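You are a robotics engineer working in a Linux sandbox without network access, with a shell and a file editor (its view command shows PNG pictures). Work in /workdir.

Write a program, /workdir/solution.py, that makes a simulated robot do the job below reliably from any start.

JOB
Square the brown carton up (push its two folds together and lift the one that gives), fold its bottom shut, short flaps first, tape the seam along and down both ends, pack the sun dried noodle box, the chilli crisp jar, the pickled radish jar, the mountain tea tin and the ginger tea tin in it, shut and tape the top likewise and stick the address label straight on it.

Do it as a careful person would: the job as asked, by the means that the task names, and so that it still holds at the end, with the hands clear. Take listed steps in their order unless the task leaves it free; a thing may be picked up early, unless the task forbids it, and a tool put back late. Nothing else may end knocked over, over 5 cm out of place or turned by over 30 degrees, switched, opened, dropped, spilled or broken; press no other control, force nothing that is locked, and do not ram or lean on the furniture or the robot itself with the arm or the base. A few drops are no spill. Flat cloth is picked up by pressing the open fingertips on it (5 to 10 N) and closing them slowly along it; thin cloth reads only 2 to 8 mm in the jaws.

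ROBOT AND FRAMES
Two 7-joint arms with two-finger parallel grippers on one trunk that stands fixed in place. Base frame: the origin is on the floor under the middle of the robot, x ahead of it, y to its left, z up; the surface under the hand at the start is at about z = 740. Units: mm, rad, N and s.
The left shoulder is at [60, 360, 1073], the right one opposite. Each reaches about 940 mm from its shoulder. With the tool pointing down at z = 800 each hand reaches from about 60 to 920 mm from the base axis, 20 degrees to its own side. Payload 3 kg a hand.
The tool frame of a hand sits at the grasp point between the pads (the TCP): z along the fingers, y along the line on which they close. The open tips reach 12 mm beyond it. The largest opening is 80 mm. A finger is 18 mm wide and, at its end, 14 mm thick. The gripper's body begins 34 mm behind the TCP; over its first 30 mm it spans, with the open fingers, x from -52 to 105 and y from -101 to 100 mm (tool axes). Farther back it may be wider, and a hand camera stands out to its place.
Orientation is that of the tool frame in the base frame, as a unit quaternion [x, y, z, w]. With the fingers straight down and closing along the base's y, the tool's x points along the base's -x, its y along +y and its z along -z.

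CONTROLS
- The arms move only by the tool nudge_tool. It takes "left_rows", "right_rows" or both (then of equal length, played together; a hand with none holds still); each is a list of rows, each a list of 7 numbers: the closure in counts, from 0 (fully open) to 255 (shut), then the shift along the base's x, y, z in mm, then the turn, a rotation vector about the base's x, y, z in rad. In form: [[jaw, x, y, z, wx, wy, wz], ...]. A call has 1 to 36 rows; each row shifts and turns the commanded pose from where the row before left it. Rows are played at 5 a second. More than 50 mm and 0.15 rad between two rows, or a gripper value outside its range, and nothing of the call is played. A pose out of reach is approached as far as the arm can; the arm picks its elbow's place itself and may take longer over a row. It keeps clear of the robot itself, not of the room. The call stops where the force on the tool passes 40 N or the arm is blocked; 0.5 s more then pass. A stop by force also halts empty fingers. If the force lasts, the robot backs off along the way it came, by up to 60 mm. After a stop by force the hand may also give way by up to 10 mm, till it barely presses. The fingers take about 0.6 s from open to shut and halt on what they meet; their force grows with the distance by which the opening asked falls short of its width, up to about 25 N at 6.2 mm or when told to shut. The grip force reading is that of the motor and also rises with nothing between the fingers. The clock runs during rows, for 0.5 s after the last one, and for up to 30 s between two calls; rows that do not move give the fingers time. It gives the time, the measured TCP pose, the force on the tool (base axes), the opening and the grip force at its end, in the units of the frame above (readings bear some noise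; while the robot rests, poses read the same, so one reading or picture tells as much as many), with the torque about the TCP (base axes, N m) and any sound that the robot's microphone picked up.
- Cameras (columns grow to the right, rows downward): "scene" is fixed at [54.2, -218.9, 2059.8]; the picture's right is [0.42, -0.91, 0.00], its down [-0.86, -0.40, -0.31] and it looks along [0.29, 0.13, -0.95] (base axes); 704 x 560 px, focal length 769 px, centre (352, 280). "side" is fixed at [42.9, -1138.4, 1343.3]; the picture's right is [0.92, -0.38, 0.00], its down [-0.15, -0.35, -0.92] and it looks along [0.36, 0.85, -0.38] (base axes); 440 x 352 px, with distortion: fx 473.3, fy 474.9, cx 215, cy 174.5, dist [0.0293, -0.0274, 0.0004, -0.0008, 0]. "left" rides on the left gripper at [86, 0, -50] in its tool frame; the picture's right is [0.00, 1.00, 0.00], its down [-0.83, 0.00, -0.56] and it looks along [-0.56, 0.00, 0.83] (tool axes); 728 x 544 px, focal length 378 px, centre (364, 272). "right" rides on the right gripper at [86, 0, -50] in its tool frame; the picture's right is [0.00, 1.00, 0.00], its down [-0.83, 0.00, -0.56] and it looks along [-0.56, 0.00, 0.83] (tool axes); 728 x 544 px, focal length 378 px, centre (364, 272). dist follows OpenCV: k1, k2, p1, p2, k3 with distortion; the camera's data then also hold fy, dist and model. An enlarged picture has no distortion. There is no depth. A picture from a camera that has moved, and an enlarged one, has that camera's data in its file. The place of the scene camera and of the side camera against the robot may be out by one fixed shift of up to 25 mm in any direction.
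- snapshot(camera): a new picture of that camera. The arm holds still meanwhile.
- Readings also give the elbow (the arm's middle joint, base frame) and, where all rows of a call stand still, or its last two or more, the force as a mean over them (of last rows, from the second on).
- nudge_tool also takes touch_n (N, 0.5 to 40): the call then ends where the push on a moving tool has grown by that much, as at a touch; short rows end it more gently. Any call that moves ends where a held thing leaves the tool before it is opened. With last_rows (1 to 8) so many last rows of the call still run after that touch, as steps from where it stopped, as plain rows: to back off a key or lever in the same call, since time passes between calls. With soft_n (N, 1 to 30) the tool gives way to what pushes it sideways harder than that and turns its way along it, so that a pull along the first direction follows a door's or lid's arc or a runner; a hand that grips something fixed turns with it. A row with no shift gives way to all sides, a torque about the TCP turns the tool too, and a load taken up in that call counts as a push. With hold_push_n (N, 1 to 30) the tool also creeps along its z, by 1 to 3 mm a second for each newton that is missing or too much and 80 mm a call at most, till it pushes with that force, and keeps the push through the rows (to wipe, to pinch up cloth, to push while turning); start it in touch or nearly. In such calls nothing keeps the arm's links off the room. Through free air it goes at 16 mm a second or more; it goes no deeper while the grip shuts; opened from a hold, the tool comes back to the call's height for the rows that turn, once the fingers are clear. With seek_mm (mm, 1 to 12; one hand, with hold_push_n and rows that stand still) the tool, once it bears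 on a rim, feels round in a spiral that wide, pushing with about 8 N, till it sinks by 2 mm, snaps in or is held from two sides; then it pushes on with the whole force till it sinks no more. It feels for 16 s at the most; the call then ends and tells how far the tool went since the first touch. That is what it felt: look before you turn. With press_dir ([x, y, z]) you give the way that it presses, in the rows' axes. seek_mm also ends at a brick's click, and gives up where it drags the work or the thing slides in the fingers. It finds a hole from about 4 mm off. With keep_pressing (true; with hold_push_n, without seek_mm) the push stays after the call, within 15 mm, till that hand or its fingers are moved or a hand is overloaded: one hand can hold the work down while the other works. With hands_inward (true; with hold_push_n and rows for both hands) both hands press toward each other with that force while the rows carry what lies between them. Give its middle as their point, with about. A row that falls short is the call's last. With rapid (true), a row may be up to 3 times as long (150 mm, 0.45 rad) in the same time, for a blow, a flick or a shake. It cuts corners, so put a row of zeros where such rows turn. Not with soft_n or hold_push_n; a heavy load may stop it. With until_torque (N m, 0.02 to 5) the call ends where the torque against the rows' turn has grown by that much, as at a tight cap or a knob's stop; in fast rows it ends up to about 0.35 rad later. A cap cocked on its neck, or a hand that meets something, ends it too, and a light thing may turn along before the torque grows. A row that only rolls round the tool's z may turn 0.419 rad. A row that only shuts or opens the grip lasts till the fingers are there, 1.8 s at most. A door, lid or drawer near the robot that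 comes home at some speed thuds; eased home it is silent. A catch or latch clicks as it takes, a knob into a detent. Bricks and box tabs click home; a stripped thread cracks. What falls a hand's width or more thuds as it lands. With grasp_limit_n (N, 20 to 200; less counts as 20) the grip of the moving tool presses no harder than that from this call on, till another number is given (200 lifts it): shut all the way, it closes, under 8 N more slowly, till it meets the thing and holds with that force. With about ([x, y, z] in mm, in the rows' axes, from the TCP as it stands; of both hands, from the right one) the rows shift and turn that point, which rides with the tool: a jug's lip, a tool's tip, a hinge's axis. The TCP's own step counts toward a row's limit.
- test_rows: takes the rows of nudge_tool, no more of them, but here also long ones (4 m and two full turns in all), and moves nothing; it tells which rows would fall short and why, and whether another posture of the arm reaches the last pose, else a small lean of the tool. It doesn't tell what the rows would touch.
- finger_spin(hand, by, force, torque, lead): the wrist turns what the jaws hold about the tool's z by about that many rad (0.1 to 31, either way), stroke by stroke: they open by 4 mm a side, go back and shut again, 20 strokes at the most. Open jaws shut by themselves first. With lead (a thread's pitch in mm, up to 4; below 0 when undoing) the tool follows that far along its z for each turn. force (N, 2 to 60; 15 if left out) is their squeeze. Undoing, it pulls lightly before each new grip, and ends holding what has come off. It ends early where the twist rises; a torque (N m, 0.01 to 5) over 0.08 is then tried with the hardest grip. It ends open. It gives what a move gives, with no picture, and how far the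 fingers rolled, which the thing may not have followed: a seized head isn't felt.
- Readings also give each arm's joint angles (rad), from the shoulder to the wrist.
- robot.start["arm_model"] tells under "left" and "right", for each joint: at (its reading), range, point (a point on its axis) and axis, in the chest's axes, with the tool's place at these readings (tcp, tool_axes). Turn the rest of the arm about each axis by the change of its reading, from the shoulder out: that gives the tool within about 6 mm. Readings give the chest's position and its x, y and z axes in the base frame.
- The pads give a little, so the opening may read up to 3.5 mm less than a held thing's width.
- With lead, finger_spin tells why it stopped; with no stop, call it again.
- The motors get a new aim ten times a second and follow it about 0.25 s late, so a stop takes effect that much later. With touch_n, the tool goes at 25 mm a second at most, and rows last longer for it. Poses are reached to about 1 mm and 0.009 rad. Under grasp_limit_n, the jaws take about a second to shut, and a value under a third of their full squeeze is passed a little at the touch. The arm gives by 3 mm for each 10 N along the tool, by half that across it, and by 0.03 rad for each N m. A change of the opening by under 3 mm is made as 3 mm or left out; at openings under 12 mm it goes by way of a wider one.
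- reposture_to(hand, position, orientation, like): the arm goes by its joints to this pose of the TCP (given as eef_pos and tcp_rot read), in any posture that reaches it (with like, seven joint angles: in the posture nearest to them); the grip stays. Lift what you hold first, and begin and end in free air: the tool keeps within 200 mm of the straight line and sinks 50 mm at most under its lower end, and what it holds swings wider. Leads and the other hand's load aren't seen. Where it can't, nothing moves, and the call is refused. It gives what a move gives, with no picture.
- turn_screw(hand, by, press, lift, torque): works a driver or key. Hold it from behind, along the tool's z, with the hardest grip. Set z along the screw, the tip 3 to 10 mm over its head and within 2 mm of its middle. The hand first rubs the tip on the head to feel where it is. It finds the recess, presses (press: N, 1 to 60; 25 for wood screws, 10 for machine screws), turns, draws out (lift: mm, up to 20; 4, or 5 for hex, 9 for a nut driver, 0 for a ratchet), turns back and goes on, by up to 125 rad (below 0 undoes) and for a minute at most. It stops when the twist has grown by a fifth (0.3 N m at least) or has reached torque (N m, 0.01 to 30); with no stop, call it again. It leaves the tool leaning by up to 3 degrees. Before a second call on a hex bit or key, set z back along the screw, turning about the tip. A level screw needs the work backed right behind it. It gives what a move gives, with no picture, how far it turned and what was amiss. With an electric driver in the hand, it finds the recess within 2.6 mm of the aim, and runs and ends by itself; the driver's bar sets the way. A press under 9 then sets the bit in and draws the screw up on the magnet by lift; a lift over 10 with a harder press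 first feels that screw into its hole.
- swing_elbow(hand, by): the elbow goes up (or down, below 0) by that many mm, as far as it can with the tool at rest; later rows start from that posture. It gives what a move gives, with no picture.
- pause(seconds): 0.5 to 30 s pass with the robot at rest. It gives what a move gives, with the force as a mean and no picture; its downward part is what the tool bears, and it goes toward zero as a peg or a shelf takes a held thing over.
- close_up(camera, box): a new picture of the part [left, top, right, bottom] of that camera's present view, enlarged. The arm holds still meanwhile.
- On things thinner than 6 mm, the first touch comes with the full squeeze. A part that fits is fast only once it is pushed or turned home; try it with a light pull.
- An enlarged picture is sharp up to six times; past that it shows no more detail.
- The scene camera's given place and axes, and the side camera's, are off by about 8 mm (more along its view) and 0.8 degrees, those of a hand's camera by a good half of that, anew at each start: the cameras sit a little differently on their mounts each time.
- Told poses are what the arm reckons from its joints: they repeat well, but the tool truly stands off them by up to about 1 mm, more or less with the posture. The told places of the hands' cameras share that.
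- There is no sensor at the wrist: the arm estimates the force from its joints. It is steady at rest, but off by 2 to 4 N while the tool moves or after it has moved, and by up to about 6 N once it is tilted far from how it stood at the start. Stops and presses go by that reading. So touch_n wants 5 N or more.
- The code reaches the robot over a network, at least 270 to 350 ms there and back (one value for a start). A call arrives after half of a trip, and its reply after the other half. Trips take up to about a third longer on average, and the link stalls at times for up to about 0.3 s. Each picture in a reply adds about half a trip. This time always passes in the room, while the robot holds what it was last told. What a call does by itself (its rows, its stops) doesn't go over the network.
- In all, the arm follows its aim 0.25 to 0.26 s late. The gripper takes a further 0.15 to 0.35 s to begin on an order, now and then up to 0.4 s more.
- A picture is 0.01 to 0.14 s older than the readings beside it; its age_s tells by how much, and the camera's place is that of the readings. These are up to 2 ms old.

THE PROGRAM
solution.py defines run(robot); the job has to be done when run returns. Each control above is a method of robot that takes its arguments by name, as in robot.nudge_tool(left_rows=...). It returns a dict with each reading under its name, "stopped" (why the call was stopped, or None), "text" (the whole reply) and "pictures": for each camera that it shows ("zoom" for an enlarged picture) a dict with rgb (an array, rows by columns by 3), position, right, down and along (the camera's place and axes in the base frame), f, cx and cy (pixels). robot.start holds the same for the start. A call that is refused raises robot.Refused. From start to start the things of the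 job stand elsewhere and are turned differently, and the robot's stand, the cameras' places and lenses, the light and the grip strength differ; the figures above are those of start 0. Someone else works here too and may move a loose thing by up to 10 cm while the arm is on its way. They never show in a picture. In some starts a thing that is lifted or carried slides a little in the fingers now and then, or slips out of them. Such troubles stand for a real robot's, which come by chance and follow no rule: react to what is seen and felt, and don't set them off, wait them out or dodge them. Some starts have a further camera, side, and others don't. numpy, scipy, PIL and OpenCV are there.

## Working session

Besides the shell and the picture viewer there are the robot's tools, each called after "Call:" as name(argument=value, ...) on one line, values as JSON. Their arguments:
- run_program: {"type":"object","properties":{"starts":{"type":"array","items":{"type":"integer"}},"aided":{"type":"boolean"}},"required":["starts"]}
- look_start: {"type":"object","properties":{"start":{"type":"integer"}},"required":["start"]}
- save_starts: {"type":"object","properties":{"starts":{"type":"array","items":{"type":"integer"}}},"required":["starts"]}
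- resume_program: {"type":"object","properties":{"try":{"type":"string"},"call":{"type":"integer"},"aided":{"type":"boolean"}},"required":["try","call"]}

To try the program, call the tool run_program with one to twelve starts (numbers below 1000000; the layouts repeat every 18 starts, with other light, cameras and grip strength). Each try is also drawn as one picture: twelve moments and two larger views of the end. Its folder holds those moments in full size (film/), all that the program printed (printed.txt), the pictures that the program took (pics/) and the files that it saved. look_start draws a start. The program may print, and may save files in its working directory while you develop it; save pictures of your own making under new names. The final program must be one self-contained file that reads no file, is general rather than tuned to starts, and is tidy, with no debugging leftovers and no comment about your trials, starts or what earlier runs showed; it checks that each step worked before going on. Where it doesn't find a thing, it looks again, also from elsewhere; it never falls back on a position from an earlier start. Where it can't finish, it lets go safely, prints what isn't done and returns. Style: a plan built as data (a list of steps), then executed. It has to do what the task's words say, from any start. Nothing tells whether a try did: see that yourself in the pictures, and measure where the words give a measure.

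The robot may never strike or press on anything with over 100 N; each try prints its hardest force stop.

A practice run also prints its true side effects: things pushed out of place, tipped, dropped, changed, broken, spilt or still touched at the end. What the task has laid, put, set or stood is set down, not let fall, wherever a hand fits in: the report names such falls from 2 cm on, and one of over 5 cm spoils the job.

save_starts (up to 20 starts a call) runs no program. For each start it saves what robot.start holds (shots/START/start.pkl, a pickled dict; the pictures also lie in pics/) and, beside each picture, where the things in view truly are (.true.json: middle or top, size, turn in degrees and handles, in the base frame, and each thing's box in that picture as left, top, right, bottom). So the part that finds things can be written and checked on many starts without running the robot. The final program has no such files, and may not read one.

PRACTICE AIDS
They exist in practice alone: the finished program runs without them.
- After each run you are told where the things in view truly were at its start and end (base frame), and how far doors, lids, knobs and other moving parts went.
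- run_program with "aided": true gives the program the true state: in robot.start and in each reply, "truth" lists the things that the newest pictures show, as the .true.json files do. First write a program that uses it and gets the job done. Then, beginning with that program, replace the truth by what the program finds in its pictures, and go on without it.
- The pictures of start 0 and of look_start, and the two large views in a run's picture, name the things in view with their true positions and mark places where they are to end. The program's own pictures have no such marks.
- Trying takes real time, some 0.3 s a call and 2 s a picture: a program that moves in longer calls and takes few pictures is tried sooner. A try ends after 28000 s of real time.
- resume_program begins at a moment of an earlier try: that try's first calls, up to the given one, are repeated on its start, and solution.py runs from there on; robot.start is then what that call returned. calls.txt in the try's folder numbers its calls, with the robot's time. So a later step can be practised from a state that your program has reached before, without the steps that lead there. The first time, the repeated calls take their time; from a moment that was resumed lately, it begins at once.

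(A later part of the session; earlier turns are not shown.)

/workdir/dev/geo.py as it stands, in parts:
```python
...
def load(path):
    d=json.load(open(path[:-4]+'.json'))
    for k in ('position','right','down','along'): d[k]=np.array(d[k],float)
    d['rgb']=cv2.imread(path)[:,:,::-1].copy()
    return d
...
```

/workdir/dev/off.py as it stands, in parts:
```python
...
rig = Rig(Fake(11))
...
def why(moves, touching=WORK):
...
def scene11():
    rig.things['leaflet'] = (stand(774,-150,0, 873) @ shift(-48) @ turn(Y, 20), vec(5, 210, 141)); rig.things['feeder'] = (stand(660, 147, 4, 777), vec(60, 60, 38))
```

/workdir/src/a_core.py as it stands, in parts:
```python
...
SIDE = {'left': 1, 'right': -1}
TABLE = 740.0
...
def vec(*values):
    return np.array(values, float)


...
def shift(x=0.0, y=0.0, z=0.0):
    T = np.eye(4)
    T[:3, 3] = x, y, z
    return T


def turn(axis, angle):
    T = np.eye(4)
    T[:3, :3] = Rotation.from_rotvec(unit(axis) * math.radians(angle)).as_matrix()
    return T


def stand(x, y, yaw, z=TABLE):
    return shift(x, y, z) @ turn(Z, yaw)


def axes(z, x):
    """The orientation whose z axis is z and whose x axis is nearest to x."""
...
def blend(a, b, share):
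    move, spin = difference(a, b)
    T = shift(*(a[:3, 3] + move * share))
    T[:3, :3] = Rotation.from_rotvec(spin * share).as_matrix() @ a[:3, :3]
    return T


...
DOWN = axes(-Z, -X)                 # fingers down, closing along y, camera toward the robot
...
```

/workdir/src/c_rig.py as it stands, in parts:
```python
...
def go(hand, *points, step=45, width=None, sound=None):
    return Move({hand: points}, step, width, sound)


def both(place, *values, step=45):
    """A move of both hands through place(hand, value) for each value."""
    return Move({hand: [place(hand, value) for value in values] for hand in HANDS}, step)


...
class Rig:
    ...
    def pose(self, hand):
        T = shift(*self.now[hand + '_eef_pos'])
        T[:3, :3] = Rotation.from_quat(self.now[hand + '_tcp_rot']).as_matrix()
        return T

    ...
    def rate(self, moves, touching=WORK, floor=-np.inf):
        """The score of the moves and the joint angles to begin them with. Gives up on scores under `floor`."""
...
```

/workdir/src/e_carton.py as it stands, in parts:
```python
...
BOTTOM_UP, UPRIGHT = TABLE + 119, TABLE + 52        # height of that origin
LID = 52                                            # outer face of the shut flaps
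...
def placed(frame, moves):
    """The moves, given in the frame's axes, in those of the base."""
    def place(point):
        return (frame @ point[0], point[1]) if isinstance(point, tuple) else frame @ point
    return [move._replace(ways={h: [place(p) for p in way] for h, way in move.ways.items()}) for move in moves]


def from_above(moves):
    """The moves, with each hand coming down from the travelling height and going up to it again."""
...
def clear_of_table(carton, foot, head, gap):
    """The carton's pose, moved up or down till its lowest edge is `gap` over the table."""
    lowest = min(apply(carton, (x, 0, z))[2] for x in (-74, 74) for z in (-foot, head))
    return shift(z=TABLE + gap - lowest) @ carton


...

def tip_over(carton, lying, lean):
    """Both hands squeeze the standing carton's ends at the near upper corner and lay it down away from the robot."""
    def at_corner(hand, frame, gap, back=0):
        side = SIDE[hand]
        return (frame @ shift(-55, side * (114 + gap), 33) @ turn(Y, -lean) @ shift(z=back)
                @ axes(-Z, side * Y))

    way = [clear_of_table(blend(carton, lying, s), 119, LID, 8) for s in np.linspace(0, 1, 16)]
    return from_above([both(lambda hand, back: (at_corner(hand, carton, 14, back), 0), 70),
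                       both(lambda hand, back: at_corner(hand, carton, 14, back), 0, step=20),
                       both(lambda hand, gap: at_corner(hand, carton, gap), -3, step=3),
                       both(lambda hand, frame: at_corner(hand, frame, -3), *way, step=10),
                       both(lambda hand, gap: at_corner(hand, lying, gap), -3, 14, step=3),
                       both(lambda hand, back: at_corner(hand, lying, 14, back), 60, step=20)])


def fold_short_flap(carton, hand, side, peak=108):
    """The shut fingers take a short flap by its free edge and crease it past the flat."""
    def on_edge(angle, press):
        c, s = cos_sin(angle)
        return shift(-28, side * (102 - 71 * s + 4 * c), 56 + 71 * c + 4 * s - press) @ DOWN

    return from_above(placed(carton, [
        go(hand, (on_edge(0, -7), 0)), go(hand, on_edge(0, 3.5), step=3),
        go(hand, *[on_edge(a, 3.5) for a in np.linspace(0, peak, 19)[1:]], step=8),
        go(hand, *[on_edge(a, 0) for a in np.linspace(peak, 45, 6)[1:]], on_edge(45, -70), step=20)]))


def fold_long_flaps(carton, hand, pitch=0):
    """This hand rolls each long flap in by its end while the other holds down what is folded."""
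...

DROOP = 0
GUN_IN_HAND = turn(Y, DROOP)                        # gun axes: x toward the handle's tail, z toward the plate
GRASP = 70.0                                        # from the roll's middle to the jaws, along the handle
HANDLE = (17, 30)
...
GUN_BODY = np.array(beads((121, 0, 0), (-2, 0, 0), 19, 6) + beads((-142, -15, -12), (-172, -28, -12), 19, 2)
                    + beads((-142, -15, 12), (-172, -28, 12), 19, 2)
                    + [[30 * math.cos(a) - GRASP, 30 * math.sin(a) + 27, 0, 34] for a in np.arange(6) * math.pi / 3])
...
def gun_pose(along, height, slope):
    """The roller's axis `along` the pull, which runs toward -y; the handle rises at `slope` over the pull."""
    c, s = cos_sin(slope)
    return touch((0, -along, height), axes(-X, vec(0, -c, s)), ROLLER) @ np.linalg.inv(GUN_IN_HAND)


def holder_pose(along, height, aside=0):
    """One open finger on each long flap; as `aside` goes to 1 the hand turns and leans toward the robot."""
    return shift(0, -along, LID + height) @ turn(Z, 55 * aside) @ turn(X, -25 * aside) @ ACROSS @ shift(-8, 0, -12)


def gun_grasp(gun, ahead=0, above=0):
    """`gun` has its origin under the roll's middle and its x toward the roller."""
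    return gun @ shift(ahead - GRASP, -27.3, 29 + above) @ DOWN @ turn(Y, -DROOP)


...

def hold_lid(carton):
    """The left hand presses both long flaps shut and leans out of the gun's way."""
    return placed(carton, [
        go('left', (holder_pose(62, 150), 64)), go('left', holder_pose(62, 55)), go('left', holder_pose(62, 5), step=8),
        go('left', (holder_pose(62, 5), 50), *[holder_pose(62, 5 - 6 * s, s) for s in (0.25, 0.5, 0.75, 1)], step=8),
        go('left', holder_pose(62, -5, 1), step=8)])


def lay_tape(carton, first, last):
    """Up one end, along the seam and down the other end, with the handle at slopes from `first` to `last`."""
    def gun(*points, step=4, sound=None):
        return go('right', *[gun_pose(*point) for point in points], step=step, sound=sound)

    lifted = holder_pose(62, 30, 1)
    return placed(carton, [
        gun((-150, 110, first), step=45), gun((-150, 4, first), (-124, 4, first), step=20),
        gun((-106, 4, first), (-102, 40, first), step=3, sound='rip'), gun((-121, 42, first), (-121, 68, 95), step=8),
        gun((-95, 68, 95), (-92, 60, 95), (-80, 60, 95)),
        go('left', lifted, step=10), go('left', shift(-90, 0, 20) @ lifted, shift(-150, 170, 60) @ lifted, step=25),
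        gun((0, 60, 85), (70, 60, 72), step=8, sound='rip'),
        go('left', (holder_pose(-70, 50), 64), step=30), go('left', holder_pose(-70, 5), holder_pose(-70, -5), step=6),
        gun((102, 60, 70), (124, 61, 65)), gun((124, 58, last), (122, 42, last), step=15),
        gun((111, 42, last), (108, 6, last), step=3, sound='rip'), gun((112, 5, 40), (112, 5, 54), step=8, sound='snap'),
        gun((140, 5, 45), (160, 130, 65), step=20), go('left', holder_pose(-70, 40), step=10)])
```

```bash
cd /workdir; sed -i 's/^DROOP = 0$/DROOP = 19                                          # the tape gun sags till its handle lies on the hand'"'"'s camera/' src/e_carton.py; cat > /tmp/s.py <<'E'
exec(open('/workdir/dev/off.py').read()); scene11()
from multiprocessing import Pool
import itertools
rig.load['right']=GUN_BODY
def hp(along,h,b,l,c): return (shift(0, -along, LID + h) @ turn(Z, b) @ turn(X, -l) @ axes(-Z, c * Y) @ shift(-8 * c, 0, -12))
def seq(F,H,s,e=24):
    g=lambda *p: go('right',*[gun_pose(*q) for q in p]); L=lambda p: go('left',p)
    return placed(F,[L(hp(H[0],60,0,0,H[3])),L(hp(H[0],0,0,0,H[3])),L(hp(H[0],0,*H[1:])),g((-135,60,s)),g((-116,0,s)),g((-116,60,105)),g((-88,64,95))])
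HS=[(a,)+h for a in (25,62) for h in ((55,25,1),(35,25,1),(55,45,-1),(70,45,-1),(35,45,-1))]
def f(a):
    x,y,yaw,s=a; F=stand(x,y,yaw,BOTTOM_UP); rig.things['carton']=(F,vec(76,106,52))
    return a,[rig.rate(seq(F,H,s),floor=-0.3)[0] for H in HS]
if __name__=='__main__':
  with Pool(2) as p:
    for a,r in p.imap(f,list(itertools.product((330,370,410),(-160,-220),(0,-15,-30),(122,)))):
        print(a,' '.join('%5.2f'%max(v,-1) for v in r))
  print(HS)
  F=stand(370,-190,-15,BOTTOM_UP); rig.things['carton']=(F,vec(76,106,52))
  for H in HS[:3]: why(seq(F,H,122))
E
time OMP_NUM_THREADS=1 python3 /tmp/s.py
```

```text
(330, -160, 0, 122)  0.19  0.14  0.21  0.31 -0.20  0.18  0.22  0.26  0.20 -0.29
(330, -160, -15, 122)  0.39  0.40 -0.01  0.14  0.06  0.33  0.49  0.19  0.22  0.01
(330, -160, -30, 122)  0.44  0.40  0.23  0.04  0.26  0.44  0.53  0.12  0.05  0.16
(330, -220, 0, 122)  0.15  0.07  0.17  0.34  0.01  0.15  0.14  0.31  0.27 -0.06
(330, -220, -15, 122)  0.40  0.35  0.15  0.25  0.03  0.33  0.41  0.27  0.27 -0.03
(330, -220, -30, 122)  0.51  0.40  0.15  0.03  0.25  0.44  0.53  0.07  0.05  0.20
(370, -160, 0, 122)  0.25  0.23  0.19  0.19 -0.07  0.15  0.22  0.16  0.09 -0.31
(370, -160, -15, 122)  0.43  0.40 -0.01  0.11  0.12  0.28  0.34  0.13  0.18  0.07
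(370, -160, -30, 122)  0.46  0.40  0.30  0.14  0.32  0.44  0.44  0.24  0.02  0.30
(370, -220, 0, 122)  0.17  0.13  0.15  0.28 -0.12  0.26  0.19  0.23  0.17  0.00
(370, -220, -15, 122)  0.45  0.40  0.13  0.19  0.03  0.36  0.41  0.21  0.21 -0.01
(370, -220, -30, 122)  0.48  0.40  0.20 -0.08  0.29  0.43  0.47  0.10 -0.00  0.20
(410, -160, 0, 122)  0.02  0.16  0.07  0.05 -0.01 -0.09  0.02  0.02  0.03  0.01
(410, -160, -15, 122)  0.12  0.25  0.04  0.08  0.14 -0.05  0.06  0.08 -0.03  0.07
(410, -160, -30, 122)  0.23  0.23  0.23  0.15  0.23  0.21  0.21  0.23  0.06  0.23
(410, -220, 0, 122)  0.19  0.14  0.09  0.19 -0.17  0.13  0.19  0.08  0.11 -0.15
(410, -220, -15, 122)  0.24  0.35  0.11  0.13  0.12  0.11  0.19  0.15  0.15  0.04
(410, -220, -30, 122)  0.23  0.24  0.23 -0.03  0.24  0.20  0.23  0.13 -0.09  0.24
[(25, 55, 25, 1), (25, 35, 25, 1), (25, 55, 45, -1), (25, 70, 45, -1), (25, 35, 45, -1), (62, 55, 25, 1), (62, 35, 25, 1), (62, 55, 45, -1), (62, 70, 45, -1), (62, 35, 45, -1)]
left [0.49, 0.48, 0.37, 0.32, 0.31, -0.59] err 0 at 6/12 [ 364.9 -215.8  925.3] limit j2 0.97 at 2 j4min 1.71 j6 0.40 {}
right [0.62, 0.62, 0.6, 0.51, 0.48, 0.23] err 0 at 11/12 [ 405.7  -56.9 1097.3] limit j7 0.75 at 2 j4min 1.29 j6 2.09 {}
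arms [-0.17, -0.17, 0.16, 0.12, 0.1, 0.13, 0.18, 0.18, 0.2, -0.03, -0.17, -0.29]
left [0.52, 0.44, 0.34, 0.33, 0.32, -0.41] err 0 at 5/11 [ 364.3 -216.2  925.3] limit j3 0.64 at 9 j4min 1.71 j6 0.49 {}
right [0.62, 0.62, 0.6, 0.51, 0.48, 0.23] err 0 at 10/11 [ 405.7  -56.9 1097.3] limit j7 0.75 at 2 j4min 1.29 j6 2.09 {}
arms [-0.21, -0.21, 0.16, 0.23, 0.31, 0.37, 0.37, 0.32, 0.54, 0.4, 0.23]
left [0.09, -0.01, -0.06] err 0 at 7/13 [ 361.7 -212.   925.1] limit j7 0.19 at 0 j4min 1.70 j6 0.13 {}
right [0.62, 0.62, 0.6, 0.51, 0.48, 0.23] err 0 at 12/13 [ 405.7  -56.9 1097.3] limit j7 0.75 at 8 j4min 1.29 j6 2.09 {}
arms [-0.17, -0.17, 0.17, 0.07, 0.04, 0.07, 0.23, 0.21, 0.21, 0.14, 0.28, 0.18, -0.04]
real	0m6.457s
user	0m11.802s
sys	0m0.318s
```

```bash
cd /workdir; python3 - <<'E'
p='src/e_carton.py'; s=open(p).read()
a=s.index("def gun_grasp("); b=s.index("def hold_lid(")
s=s[:a]+'''def gun_grasp(gun, lean, above=0):
    """`gun` has its origin under the roll's middle and its x toward the roller."""
    return gun @ shift(-GRASP, -27.3, 29 + above) @ DOWN @ turn(Y, -lean)


def take_gun(gun, lean):
    grasp = gun_grasp(gun, lean)
    return from_above([go('right', (gun_grasp(gun, lean, 70), 50)), go('right', grasp, step=15),
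                       go('right', (grasp, 0), width=HANDLE), go('right', gun_grasp(gun, lean, 100), step=10, width=HANDLE)])


def put_gun(gun, lean):
    """The sagging roller end meets the table first; the gun then levels itself in the jaws as they go down."""
    grasp = gun_grasp(gun, lean, 0.5)
    return from_above([go('right', gun_grasp(gun, lean, 110), step=20), go('right', grasp, step=6),
                       go('right', (grasp, 50)), go('right', gun_grasp(gun, lean, 70), step=15)])


'''+s[b:]
s=s.replace("turn(Z, 55 * aside)","turn(Z, 40 * aside)")
a=s.index("def lay_tape(")
s=s[:a]+'''def lay_tape(carton, first, last):
    """Up one end, along the seam and down the other end, with the handle at slopes from `first` to `last`."""
    def gun(*points, step=4, sound=None):
        return go('right', *[gun_pose(*point) for point in points], step=step, sound=sound)

    def holder(along, height, back=0):
        return shift(-back) @ holder_pose(along, height, 1)

    return placed(carton, [
        gun((-135, 100, 105), step=45), gun((-135, 40, first), (-124, 6, first), step=20),
        gun((-108, 6, first), (-104, 42, first), step=3, sound='rip'), gun((-121, 44, first), (-121, 68, 105), step=8),
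        gun((-96, 68, 95), (-93, 60, 95), (-84, 60, 95)),
        go('left', holder(62, 30), step=10), go('left', holder(62, 35, 130), holder(-20, 50, 150), step=25),
        gun((0, 60, 85), (80, 60, 72), step=8, sound='rip'),
        go('left', holder(-65, 35, 100), holder(-65, 25), step=25), go('left', holder(-65, -5), step=6),
        gun((102, 60, 70), (124, 61, 65)), gun((124, 58, last), (122, 42, last), step=15),
        gun((111, 42, last), (108, 6, last), step=3, sound='rip'), gun((112, 5, 40), (112, 5, 54), step=8, sound='snap'),
        gun((140, 5, 45), (160, 130, 65), step=20), go('left', holder(-65, 60), step=15)])
'''
a=s.index("def tip_over("); b=s.index("def fold_short_flap(")
s=s[:a]+'''def squeeze(carton, goal, foot, corner, lean, gap):
    """Both hands take the shut carton's ends at its near (-1) or far (1) upper corner and bring it to the goal."""
    def at_corner(hand, frame, room, back=0):
        side = SIDE[hand]
        return (frame @ shift(55 * corner, side * (114 + room), 33) @ turn(Y, lean * corner) @ shift(z=back)
                @ axes(-Z, side * Y))

    def upright(pose):
        return shift(*pose[:3, 3] + 70 * Z) @ axes(-Z, pose[:3, 0])

    way = [clear_of_table(blend(carton, goal, s), foot, LID, gap) for s in np.linspace(0, 1, 16)]
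    return from_above([both(lambda hand, back: (upright(at_corner(hand, carton, 16, back)), 0), 45),
                       both(lambda hand, back: at_corner(hand, carton, 16, back), 45, 0, step=20),
                       both(lambda hand, room: at_corner(hand, carton, room), -3, step=4),
                       both(lambda hand, frame: at_corner(hand, frame, -3), *way, goal, step=10),
                       both(lambda hand, room: at_corner(hand, goal, room), 16, step=4),
                       both(lambda hand, back: at_corner(hand, goal, 16, back), 45, step=20),
                       both(lambda hand, back: upright(at_corner(hand, goal, 16, back)), 45)])


'''+s[b:]
open(p,'w').write(s)
E
cat > /tmp/s.py <<'E'
exec(open('/workdir/dev/off.py').read()); scene11()
from multiprocessing import Pool
import itertools
def f(a):
    x,y,yaw=a; F=stand(x,y,yaw,BOTTOM_UP); rig.things['carton']=(F,vec(76,106,52))
    rig.load['right']=GUN_BODY; t=rig.rate(hold_lid(F)+lay_tape(F,122,22),floor=-0.3)[0]; rig.load['right']=None
    fl=rig.rate(fold_long_flaps(F,'left'),floor=-0.3)[0]; fr=rig.rate(fold_long_flaps(F,'right'),floor=-0.3)[0]
    c=max(rig.rate(squeeze(F,stand(440,-60,0,BOTTOM_UP),119,1,l,6),floor=-0.3)[0] for l in (20,45))
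    tip=max(rig.rate(squeeze(F,stand(380,-80,0,TABLE+74)@turn(Y,90),119,-1,l,6),floor=-0.3)[0] for l in (5,20))
    return a,(t,fl,fr,c,tip)
if __name__=='__main__':
  with Pool(2) as p: R=dict(p.map(f,list(itertools.product((330,370,410,450),(-40,-100,-160,-220),(0,-15,-30)))))
  print('tape foldL foldR carry tip')
  for x in (330,370,410,450):
    for y in (-40,-100,-160,-220): print(x,y,' | '.join(' '.join('%5.2f'%v if v>0 else '    .' for v in R[x,y,yaw]) for yaw in (0,-15,-30)))
  F=stand(370,-190,-25,BOTTOM_UP); rig.things['carton']=(F,vec(76,106,52))
  why(fold_long_flaps(F,'left'))
  rig.load['right']=GUN_BODY; why(hold_lid(F)+lay_tape(F,122,22))
E
time OMP_NUM_THREADS=1 python3 /tmp/s.py
```

```text
tape foldL foldR carry tip
330 -40  0.12     .     .  0.43     . |  0.06  0.19     .  0.32     . |  0.02  0.18     .  0.21  0.01
330 -100     .     .     .  0.36     . |  0.06  0.09     .  0.25     . |  0.15  0.06     .  0.14     .
330 -160  0.05  0.04     .  0.32     . |     .     .     .  0.21     . |  0.22     .     .  0.10     .
330 -220     .     .  0.09  0.30     . |  0.25     .     .  0.20     . |  0.16     .     .  0.09     .
370 -40     .  0.03  0.04  0.54  0.05 |     .  0.29     .  0.42  0.04 |  0.09  0.27     .  0.31  0.06
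370 -100     .  0.07  0.04  0.48     . |  0.07  0.19     .  0.36     . |  0.20  0.15     .  0.24     .
370 -160  0.11  0.15  0.09  0.43     . |  0.11  0.10     .  0.32     . |  0.26  0.06     .  0.20     .
370 -220  0.02  0.07  0.18  0.41     . |  0.29  0.05     .  0.31     . |  0.34  0.01     .  0.17     .
410 -40     .  0.15  0.15  0.63  0.07 |     .  0.35     .  0.53  0.08 |     .  0.32     .  0.41  0.09
410 -100     .  0.18  0.16  0.60  0.05 |     .  0.29     .  0.47  0.01 |  0.24  0.26     .  0.34  0.01
410 -160  0.16  0.26  0.20  0.55     . |  0.29  0.22     .  0.43     . |  0.24  0.18     .  0.29     .
410 -220  0.04  0.18  0.28  0.53     . |  0.32  0.17  0.03  0.39     . |  0.24  0.12     .  0.28     .
450 -40     .  0.26  0.27  0.63  0.16 |     .  0.33     .  0.62  0.14 |     .  0.29     .  0.50  0.07
450 -100     .  0.30  0.27  0.63  0.08 |     .  0.31  0.03  0.56  0.08 |     .  0.25     .  0.44  0.08
450 -160     .  0.36  0.31  0.62  0.07 |     .  0.30  0.07  0.52  0.04 |     .  0.22     .  0.41  0.01
450 -220  0.09  0.29  0.38  0.60  0.07 |  0.11  0.28  0.13  0.51     . |  0.04  0.08     .  0.40     .
right [0.04, 0.04, 0.04, -0.04] err 0 at 4/51 [ 335.6 -173.9  915. ] limit j4 0.02 at 43 j4min 2.61 j6 0.58 {}
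left [0.29, 0.29, 0.27, 0.26, 0.22, 0.18] err 0 at 8/51 [ 473.7 -138.   961. ] limit j7 0.29 at 50 j4min 1.92 j6 1.43 {}
arms [1.35, 1.35, 1.23, 1.13, 1.02, 1.02, 1.14, 1.24, 0.75, 0.75, 0.75, 0.71, 0.76, 0.76, 0.98, 1.05, 1.21, 1.28, 1.21, 1.21, 1.58, 1.48, 1.5, 1.48, 1.44, 1.41, 1.02, 1.02, 0.95, 0.97, 1.07, 1.17, 1.37, 1.54, 1.48, 1.45, 1.43, 1.45, 1.44, 1.45, 1.36, 1.36, 1.75, 1.67, 1.77, 1.9, 2.09, 2.31, 2.08, 1.87, 1.71]
left [0.33, 0.29, 0.25, 0.25, 0.11, -0.84] err 0 at 19/38 [ 243.1 -110.6  975.3] limit j4 0.50 at 19 j4min 1.49 j6 0.38 {'mast': (41, 296)}
right [0.56, 0.54, 0.53, 0.45, 0.45, 0.02] err 0 at 14/38 [ 454.6   -8.5 1090. ] limit j4 0.55 at 33 j4min 1.40 j6 1.95 {}
arms [-0.18, -0.18, 0.08, 0.31, 0.59, 0.62, 0.62, 0.67, 0.76, 0.76, 0.76, 0.68, 0.36, 0.56, 0.65, 0.34, 0.36, 0.57, 0.73, 0.98, 0.93, 1.02, 1.07, 1.18, 0.97, 0.68, 0.73, 0.67, 0.97, 1.12, 1.29, 1.51, 1.51, 1.31, 1.15, 1.08, 1.12, 1.23]
real	0m26.468s
user	0m50.108s
sys	0m1.321s
```

```bash
cd /workdir && ls src dev && cat src/a_core.py && cat src/b_arm.py
```

```text
dev:
base.py
bk.py
col.py
fold.py
geo.py
gun.py
k2.py
kin.py
lay.py
mk.py
mont.py
off.py
pl.py
scan_fold.py
scan_tape.py
show.sh
sq.py
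tip.py
top.py

src:
a_core.py
b_arm.py
c_rig.py
e_carton.py
z_dev.py
"""Sets up a flat carton, packs it, tapes it and labels it with two arms. Units: mm, N, degrees."""
import math
from itertools import takewhile
from typing import NamedTuple

import cv2
import numpy as np
from scipy.spatial.transform import Rotation

X, Y, Z = np.eye(3)
HANDS = ('left', 'right')
OTHER = {'left': 'right', 'right': 'left'}
SIDE = {'left': 1, 'right': -1}
TABLE = 740.0
HIGH = 1090.0                       # height at which the hands travel


class Trouble(Exception):
    """A step did not work."""


# ---------------------------------------------------------------- geometry

def vec(*values):
    return np.array(values, float)


def unit(v):
    return np.asarray(v, float) / np.linalg.norm(v)


def cos_sin(angle):
    return math.cos(math.radians(angle)), math.sin(math.radians(angle))


def shift(x=0.0, y=0.0, z=0.0):
    T = np.eye(4)
    T[:3, 3] = x, y, z
    return T


def turn(axis, angle):
    T = np.eye(4)
    T[:3, :3] = Rotation.from_rotvec(unit(axis) * math.radians(angle)).as_matrix()
    return T


def stand(x, y, yaw, z=TABLE):
    return shift(x, y, z) @ turn(Z, yaw)


def axes(z, x):
    """The orientation whose z axis is z and whose x axis is nearest to x."""
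    z = unit(z)
    x = unit(x - z * np.dot(x, z))
    T = np.eye(4)
    T[:3, :3] = np.column_stack([x, np.cross(z, x), z])
    return T


def touch(place, orientation, part=(0, 0, 0)):
    """The tool pose that brings the tool's point `part` to `place`."""
    return shift(*place) @ orientation @ shift(*-vec(*part))


def apply(T, points):
    return np.asarray(points, float) @ T[..., :3, :3].swapaxes(-1, -2) + (T[:3, 3] if T.ndim == 2 else T[..., None, :3, 3])


def yaw_of(T):
    return math.degrees(math.atan2(T[1, 0], T[0, 0]))


def wrap(angle, period=360):
    return (angle + period / 2) % period - period / 2


def raised(T, height=HIGH):
    return shift(z=max(0, height - T[2, 3])) @ T


def difference(a, b):
    return b[:3, 3] - a[:3, 3], Rotation.from_matrix(b[:3, :3] @ a[:3, :3].T).as_rotvec()


def blend(a, b, share):
    move, spin = difference(a, b)
    T = shift(*(a[:3, 3] + move * share))
    T[:3, :3] = Rotation.from_rotvec(spin * share).as_matrix() @ a[:3, :3]
    return T


def row_count(a, b, step, spin_step):
    move, spin = difference(a, b)
    return max(1, math.ceil(max(np.linalg.norm(move) / step, np.linalg.norm(spin) / spin_step) - 1e-6))


def filled(ways, step, spin_step):
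    """Equally long lists of poses for each hand, with poses between them so that no step is longer than given."""
    out = {hand: [way[0]] for hand, way in ways.items()}
    for goals in list(zip(*ways.values()))[1:]:
        starts = [way[-1] for way in out.values()]
        n = max(row_count(a, b, step, spin_step) for a, b in zip(starts, goals))
        for way, a, b in zip(out.values(), starts, goals):
            way += [blend(a, b, k / n) for k in range(1, n + 1)]
    return out


DOWN = axes(-Z, -X)                 # fingers down, closing along y, camera toward the robot


def box_distance(box, centres, radii):
    """Distances from spheres to a box, which is given as (pose, half sizes)."""
    outside = np.abs(apply(np.linalg.inv(box[0]), centres)) - box[1]
    return np.linalg.norm(np.maximum(outside, 0), axis=-1) + np.minimum(outside.max(-1), 0) - radii


# ---------------------------------------------------------------- the arms' kinematics and outline

def beads(a, b, radius, count):
    return [np.r_[vec(*a) + (vec(*b) - vec(*a)) * t, radius] for t in np.linspace(0, 1, count)]


HAND_BODY = np.array(beads((0, -80, -54), (0, 80, -54), 21, 9) + beads((0, -76, -78), (0, 76, -78), 25, 7)
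                     + beads((-38, 0, -55), (-38, 0, -68), 17, 2) + beads((96, 0, -57), (104, 0, -61), 20, 2)
                     + beads((0, 0, -219), (0, 0, -137), 45, 3) + [[58, 0, -125, 28]])
LINK_BEADS = 21                     # the first spheres of an outline belong to the links, the rest to the hand


class Arm:
    """Works on whole batches of joint vectors."""

    def __init__(self, model, chest):
        self.zero, self.limits = np.array(model['at']), np.array(model['range'])
        self.axis = np.array([unit(a) for a in model['axis']])
        self.shoulder = np.add(model['point'][0], chest)
        self.link = np.diff(np.vstack([model['point'], model['tcp']]), axis=0)
        self.tool = Rotation.from_matrix(np.array(model['tool_axes']).T).as_matrix()
        self.cross = np.array([np.cross(np.eye(3), a) for a in self.axis])
        self.cross2 = self.cross @ self.cross

    def forward(self, q):
        """Gives the tool's place and orientation and each joint's place and axis."""
        angle = (q - self.zero)[..., None, None]
        joint = np.eye(3) + np.sin(angle) * self.cross + (1 - np.cos(angle)) * self.cross2
        R, places, directions = np.eye(3), [np.broadcast_to(self.shoulder, q.shape[:-1] + (3,))], []
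        for i in range(7):
            R = R @ joint[..., i, :, :]
            directions.append(R @ self.axis[i])
            places.append(places[-1] + R @ self.link[i])
        return places[-1], R @ self.tool, np.stack(places[:-1], -2), np.stack(directions, -2)

    def solve(self, q, pose, rounds):
        middle, half = self.limits.mean(1), np.ptp(self.limits, axis=1) / 2
        for k in range(rounds + 1):
            p, R, places, directions = self.forward(q)
            error = np.concatenate([(pose[..., :3, 3] - p) / 300,
                                    Rotation.from_matrix(pose[..., :3, :3] @ R.swapaxes(1, 2)).as_rotvec()], -1)
            if k == rounds:
                return q, 300 * np.linalg.norm(error, axis=1)
            J = np.concatenate([np.cross(directions, p[:, None] - places) / 300, directions], -1)
            W = np.clip(1.02 - ((q - middle) / half) ** 6, 0.02, 1)[..., None] * J
            dq = (W @ np.linalg.solve(J.swapaxes(1, 2) @ W + 1e-4 * np.eye(6), error[..., None]))[..., 0]
            q = np.clip(q + dq * np.minimum(1, 0.4 / (np.abs(dq).max(1, keepdims=True) + 1e-9)), *self.limits.T)

    def follow(self, q, poses):
        """Joint paths along the poses from each of q, and how far (rad) they stay from limits and singular postures."""
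        path, margin = [], np.inf
        for k in range(poses.shape[-3]):
            before = q
            q, error = self.solve(q, poses[..., k, :, :], 3 if k else 25)
            free = np.minimum(q - self.limits[:, 0], self.limits[:, 1] - q).min(-1)
            free = np.minimum(free, np.minimum(np.abs(q[:, 5]) + 0.1, q[:, 3] - 0.5))
            if k:
                free = np.minimum(free, 0.9 - np.abs(q - before).max(-1))
            margin = np.minimum(margin, free - np.maximum(error - 0.5, 0) / 10)
            path.append(q)
        return np.stack(path, 1), margin

    def outline(self, q, load=None):
        """Spheres (centres, radii) round the links, the hand and what it holds."""
        p, R, places, directions = self.forward(q)
        elbow, wrist, a4, a5, a6 = places[..., 3, :], places[..., 4, :], *np.moveaxis(directions[..., 3:6, :], -2, 0)
        fore = a5 * np.sign((a5 * (wrist - elbow)).sum(-1, keepdims=True))
        links = [(places[..., 0, :], places[..., 2, :], 62, 5), (elbow - 45 * a4, elbow + 45 * a4, 60, 3),
                 (wrist - 354 * fore, wrist - 234 * fore, 57, 3),
                 (wrist - 194 * fore + 45 * a6, wrist - 64 * fore + 82 * a6, 40, 4),
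                 (wrist - 5 * a6, wrist + 82 * a6, 48, 3), (wrist, p - 207 * R[..., 2], 46, 3)]
        hand = HAND_BODY if load is None else np.vstack([HAND_BODY, load])
        centres = np.stack([a + (b - a) * t for a, b, _, n in links for t in np.linspace(0, 1, n)], -2)
        centres = np.concatenate([centres, p[..., None, :] + hand[:, :3] @ R.swapaxes(-1, -2)], -2)
        return centres, np.r_[[r for _, _, r, n in links for _ in range(n)], hand[:, 3]]

    def seeds(self, count):
        low, high = vec(-1, -0.5, -0.8, 1.2, -2.4, 0.6, -3.0), vec(1, 0.8, 0.8, 2.6, 2.4, 2.2, 1.6)
        return np.random.default_rng(0).uniform(low, high, (count, 7))


def arm_room(a, b):
    """A score for the room between two outlines. The hands may come nearer to each other than the links."""
    gaps = np.linalg.norm(a[0][..., :, None, :] - b[0][..., None, :, :], axis=-1) - a[1][:, None] - b[1]
    hands = gaps[..., LINK_BEADS:, LINK_BEADS:].min((-1, -2))
    links = np.minimum(gaps[..., :LINK_BEADS, :].min((-1, -2)), gaps[..., :LINK_BEADS].min((-1, -2)))
    return np.minimum(hands / 40, links / 150)
```

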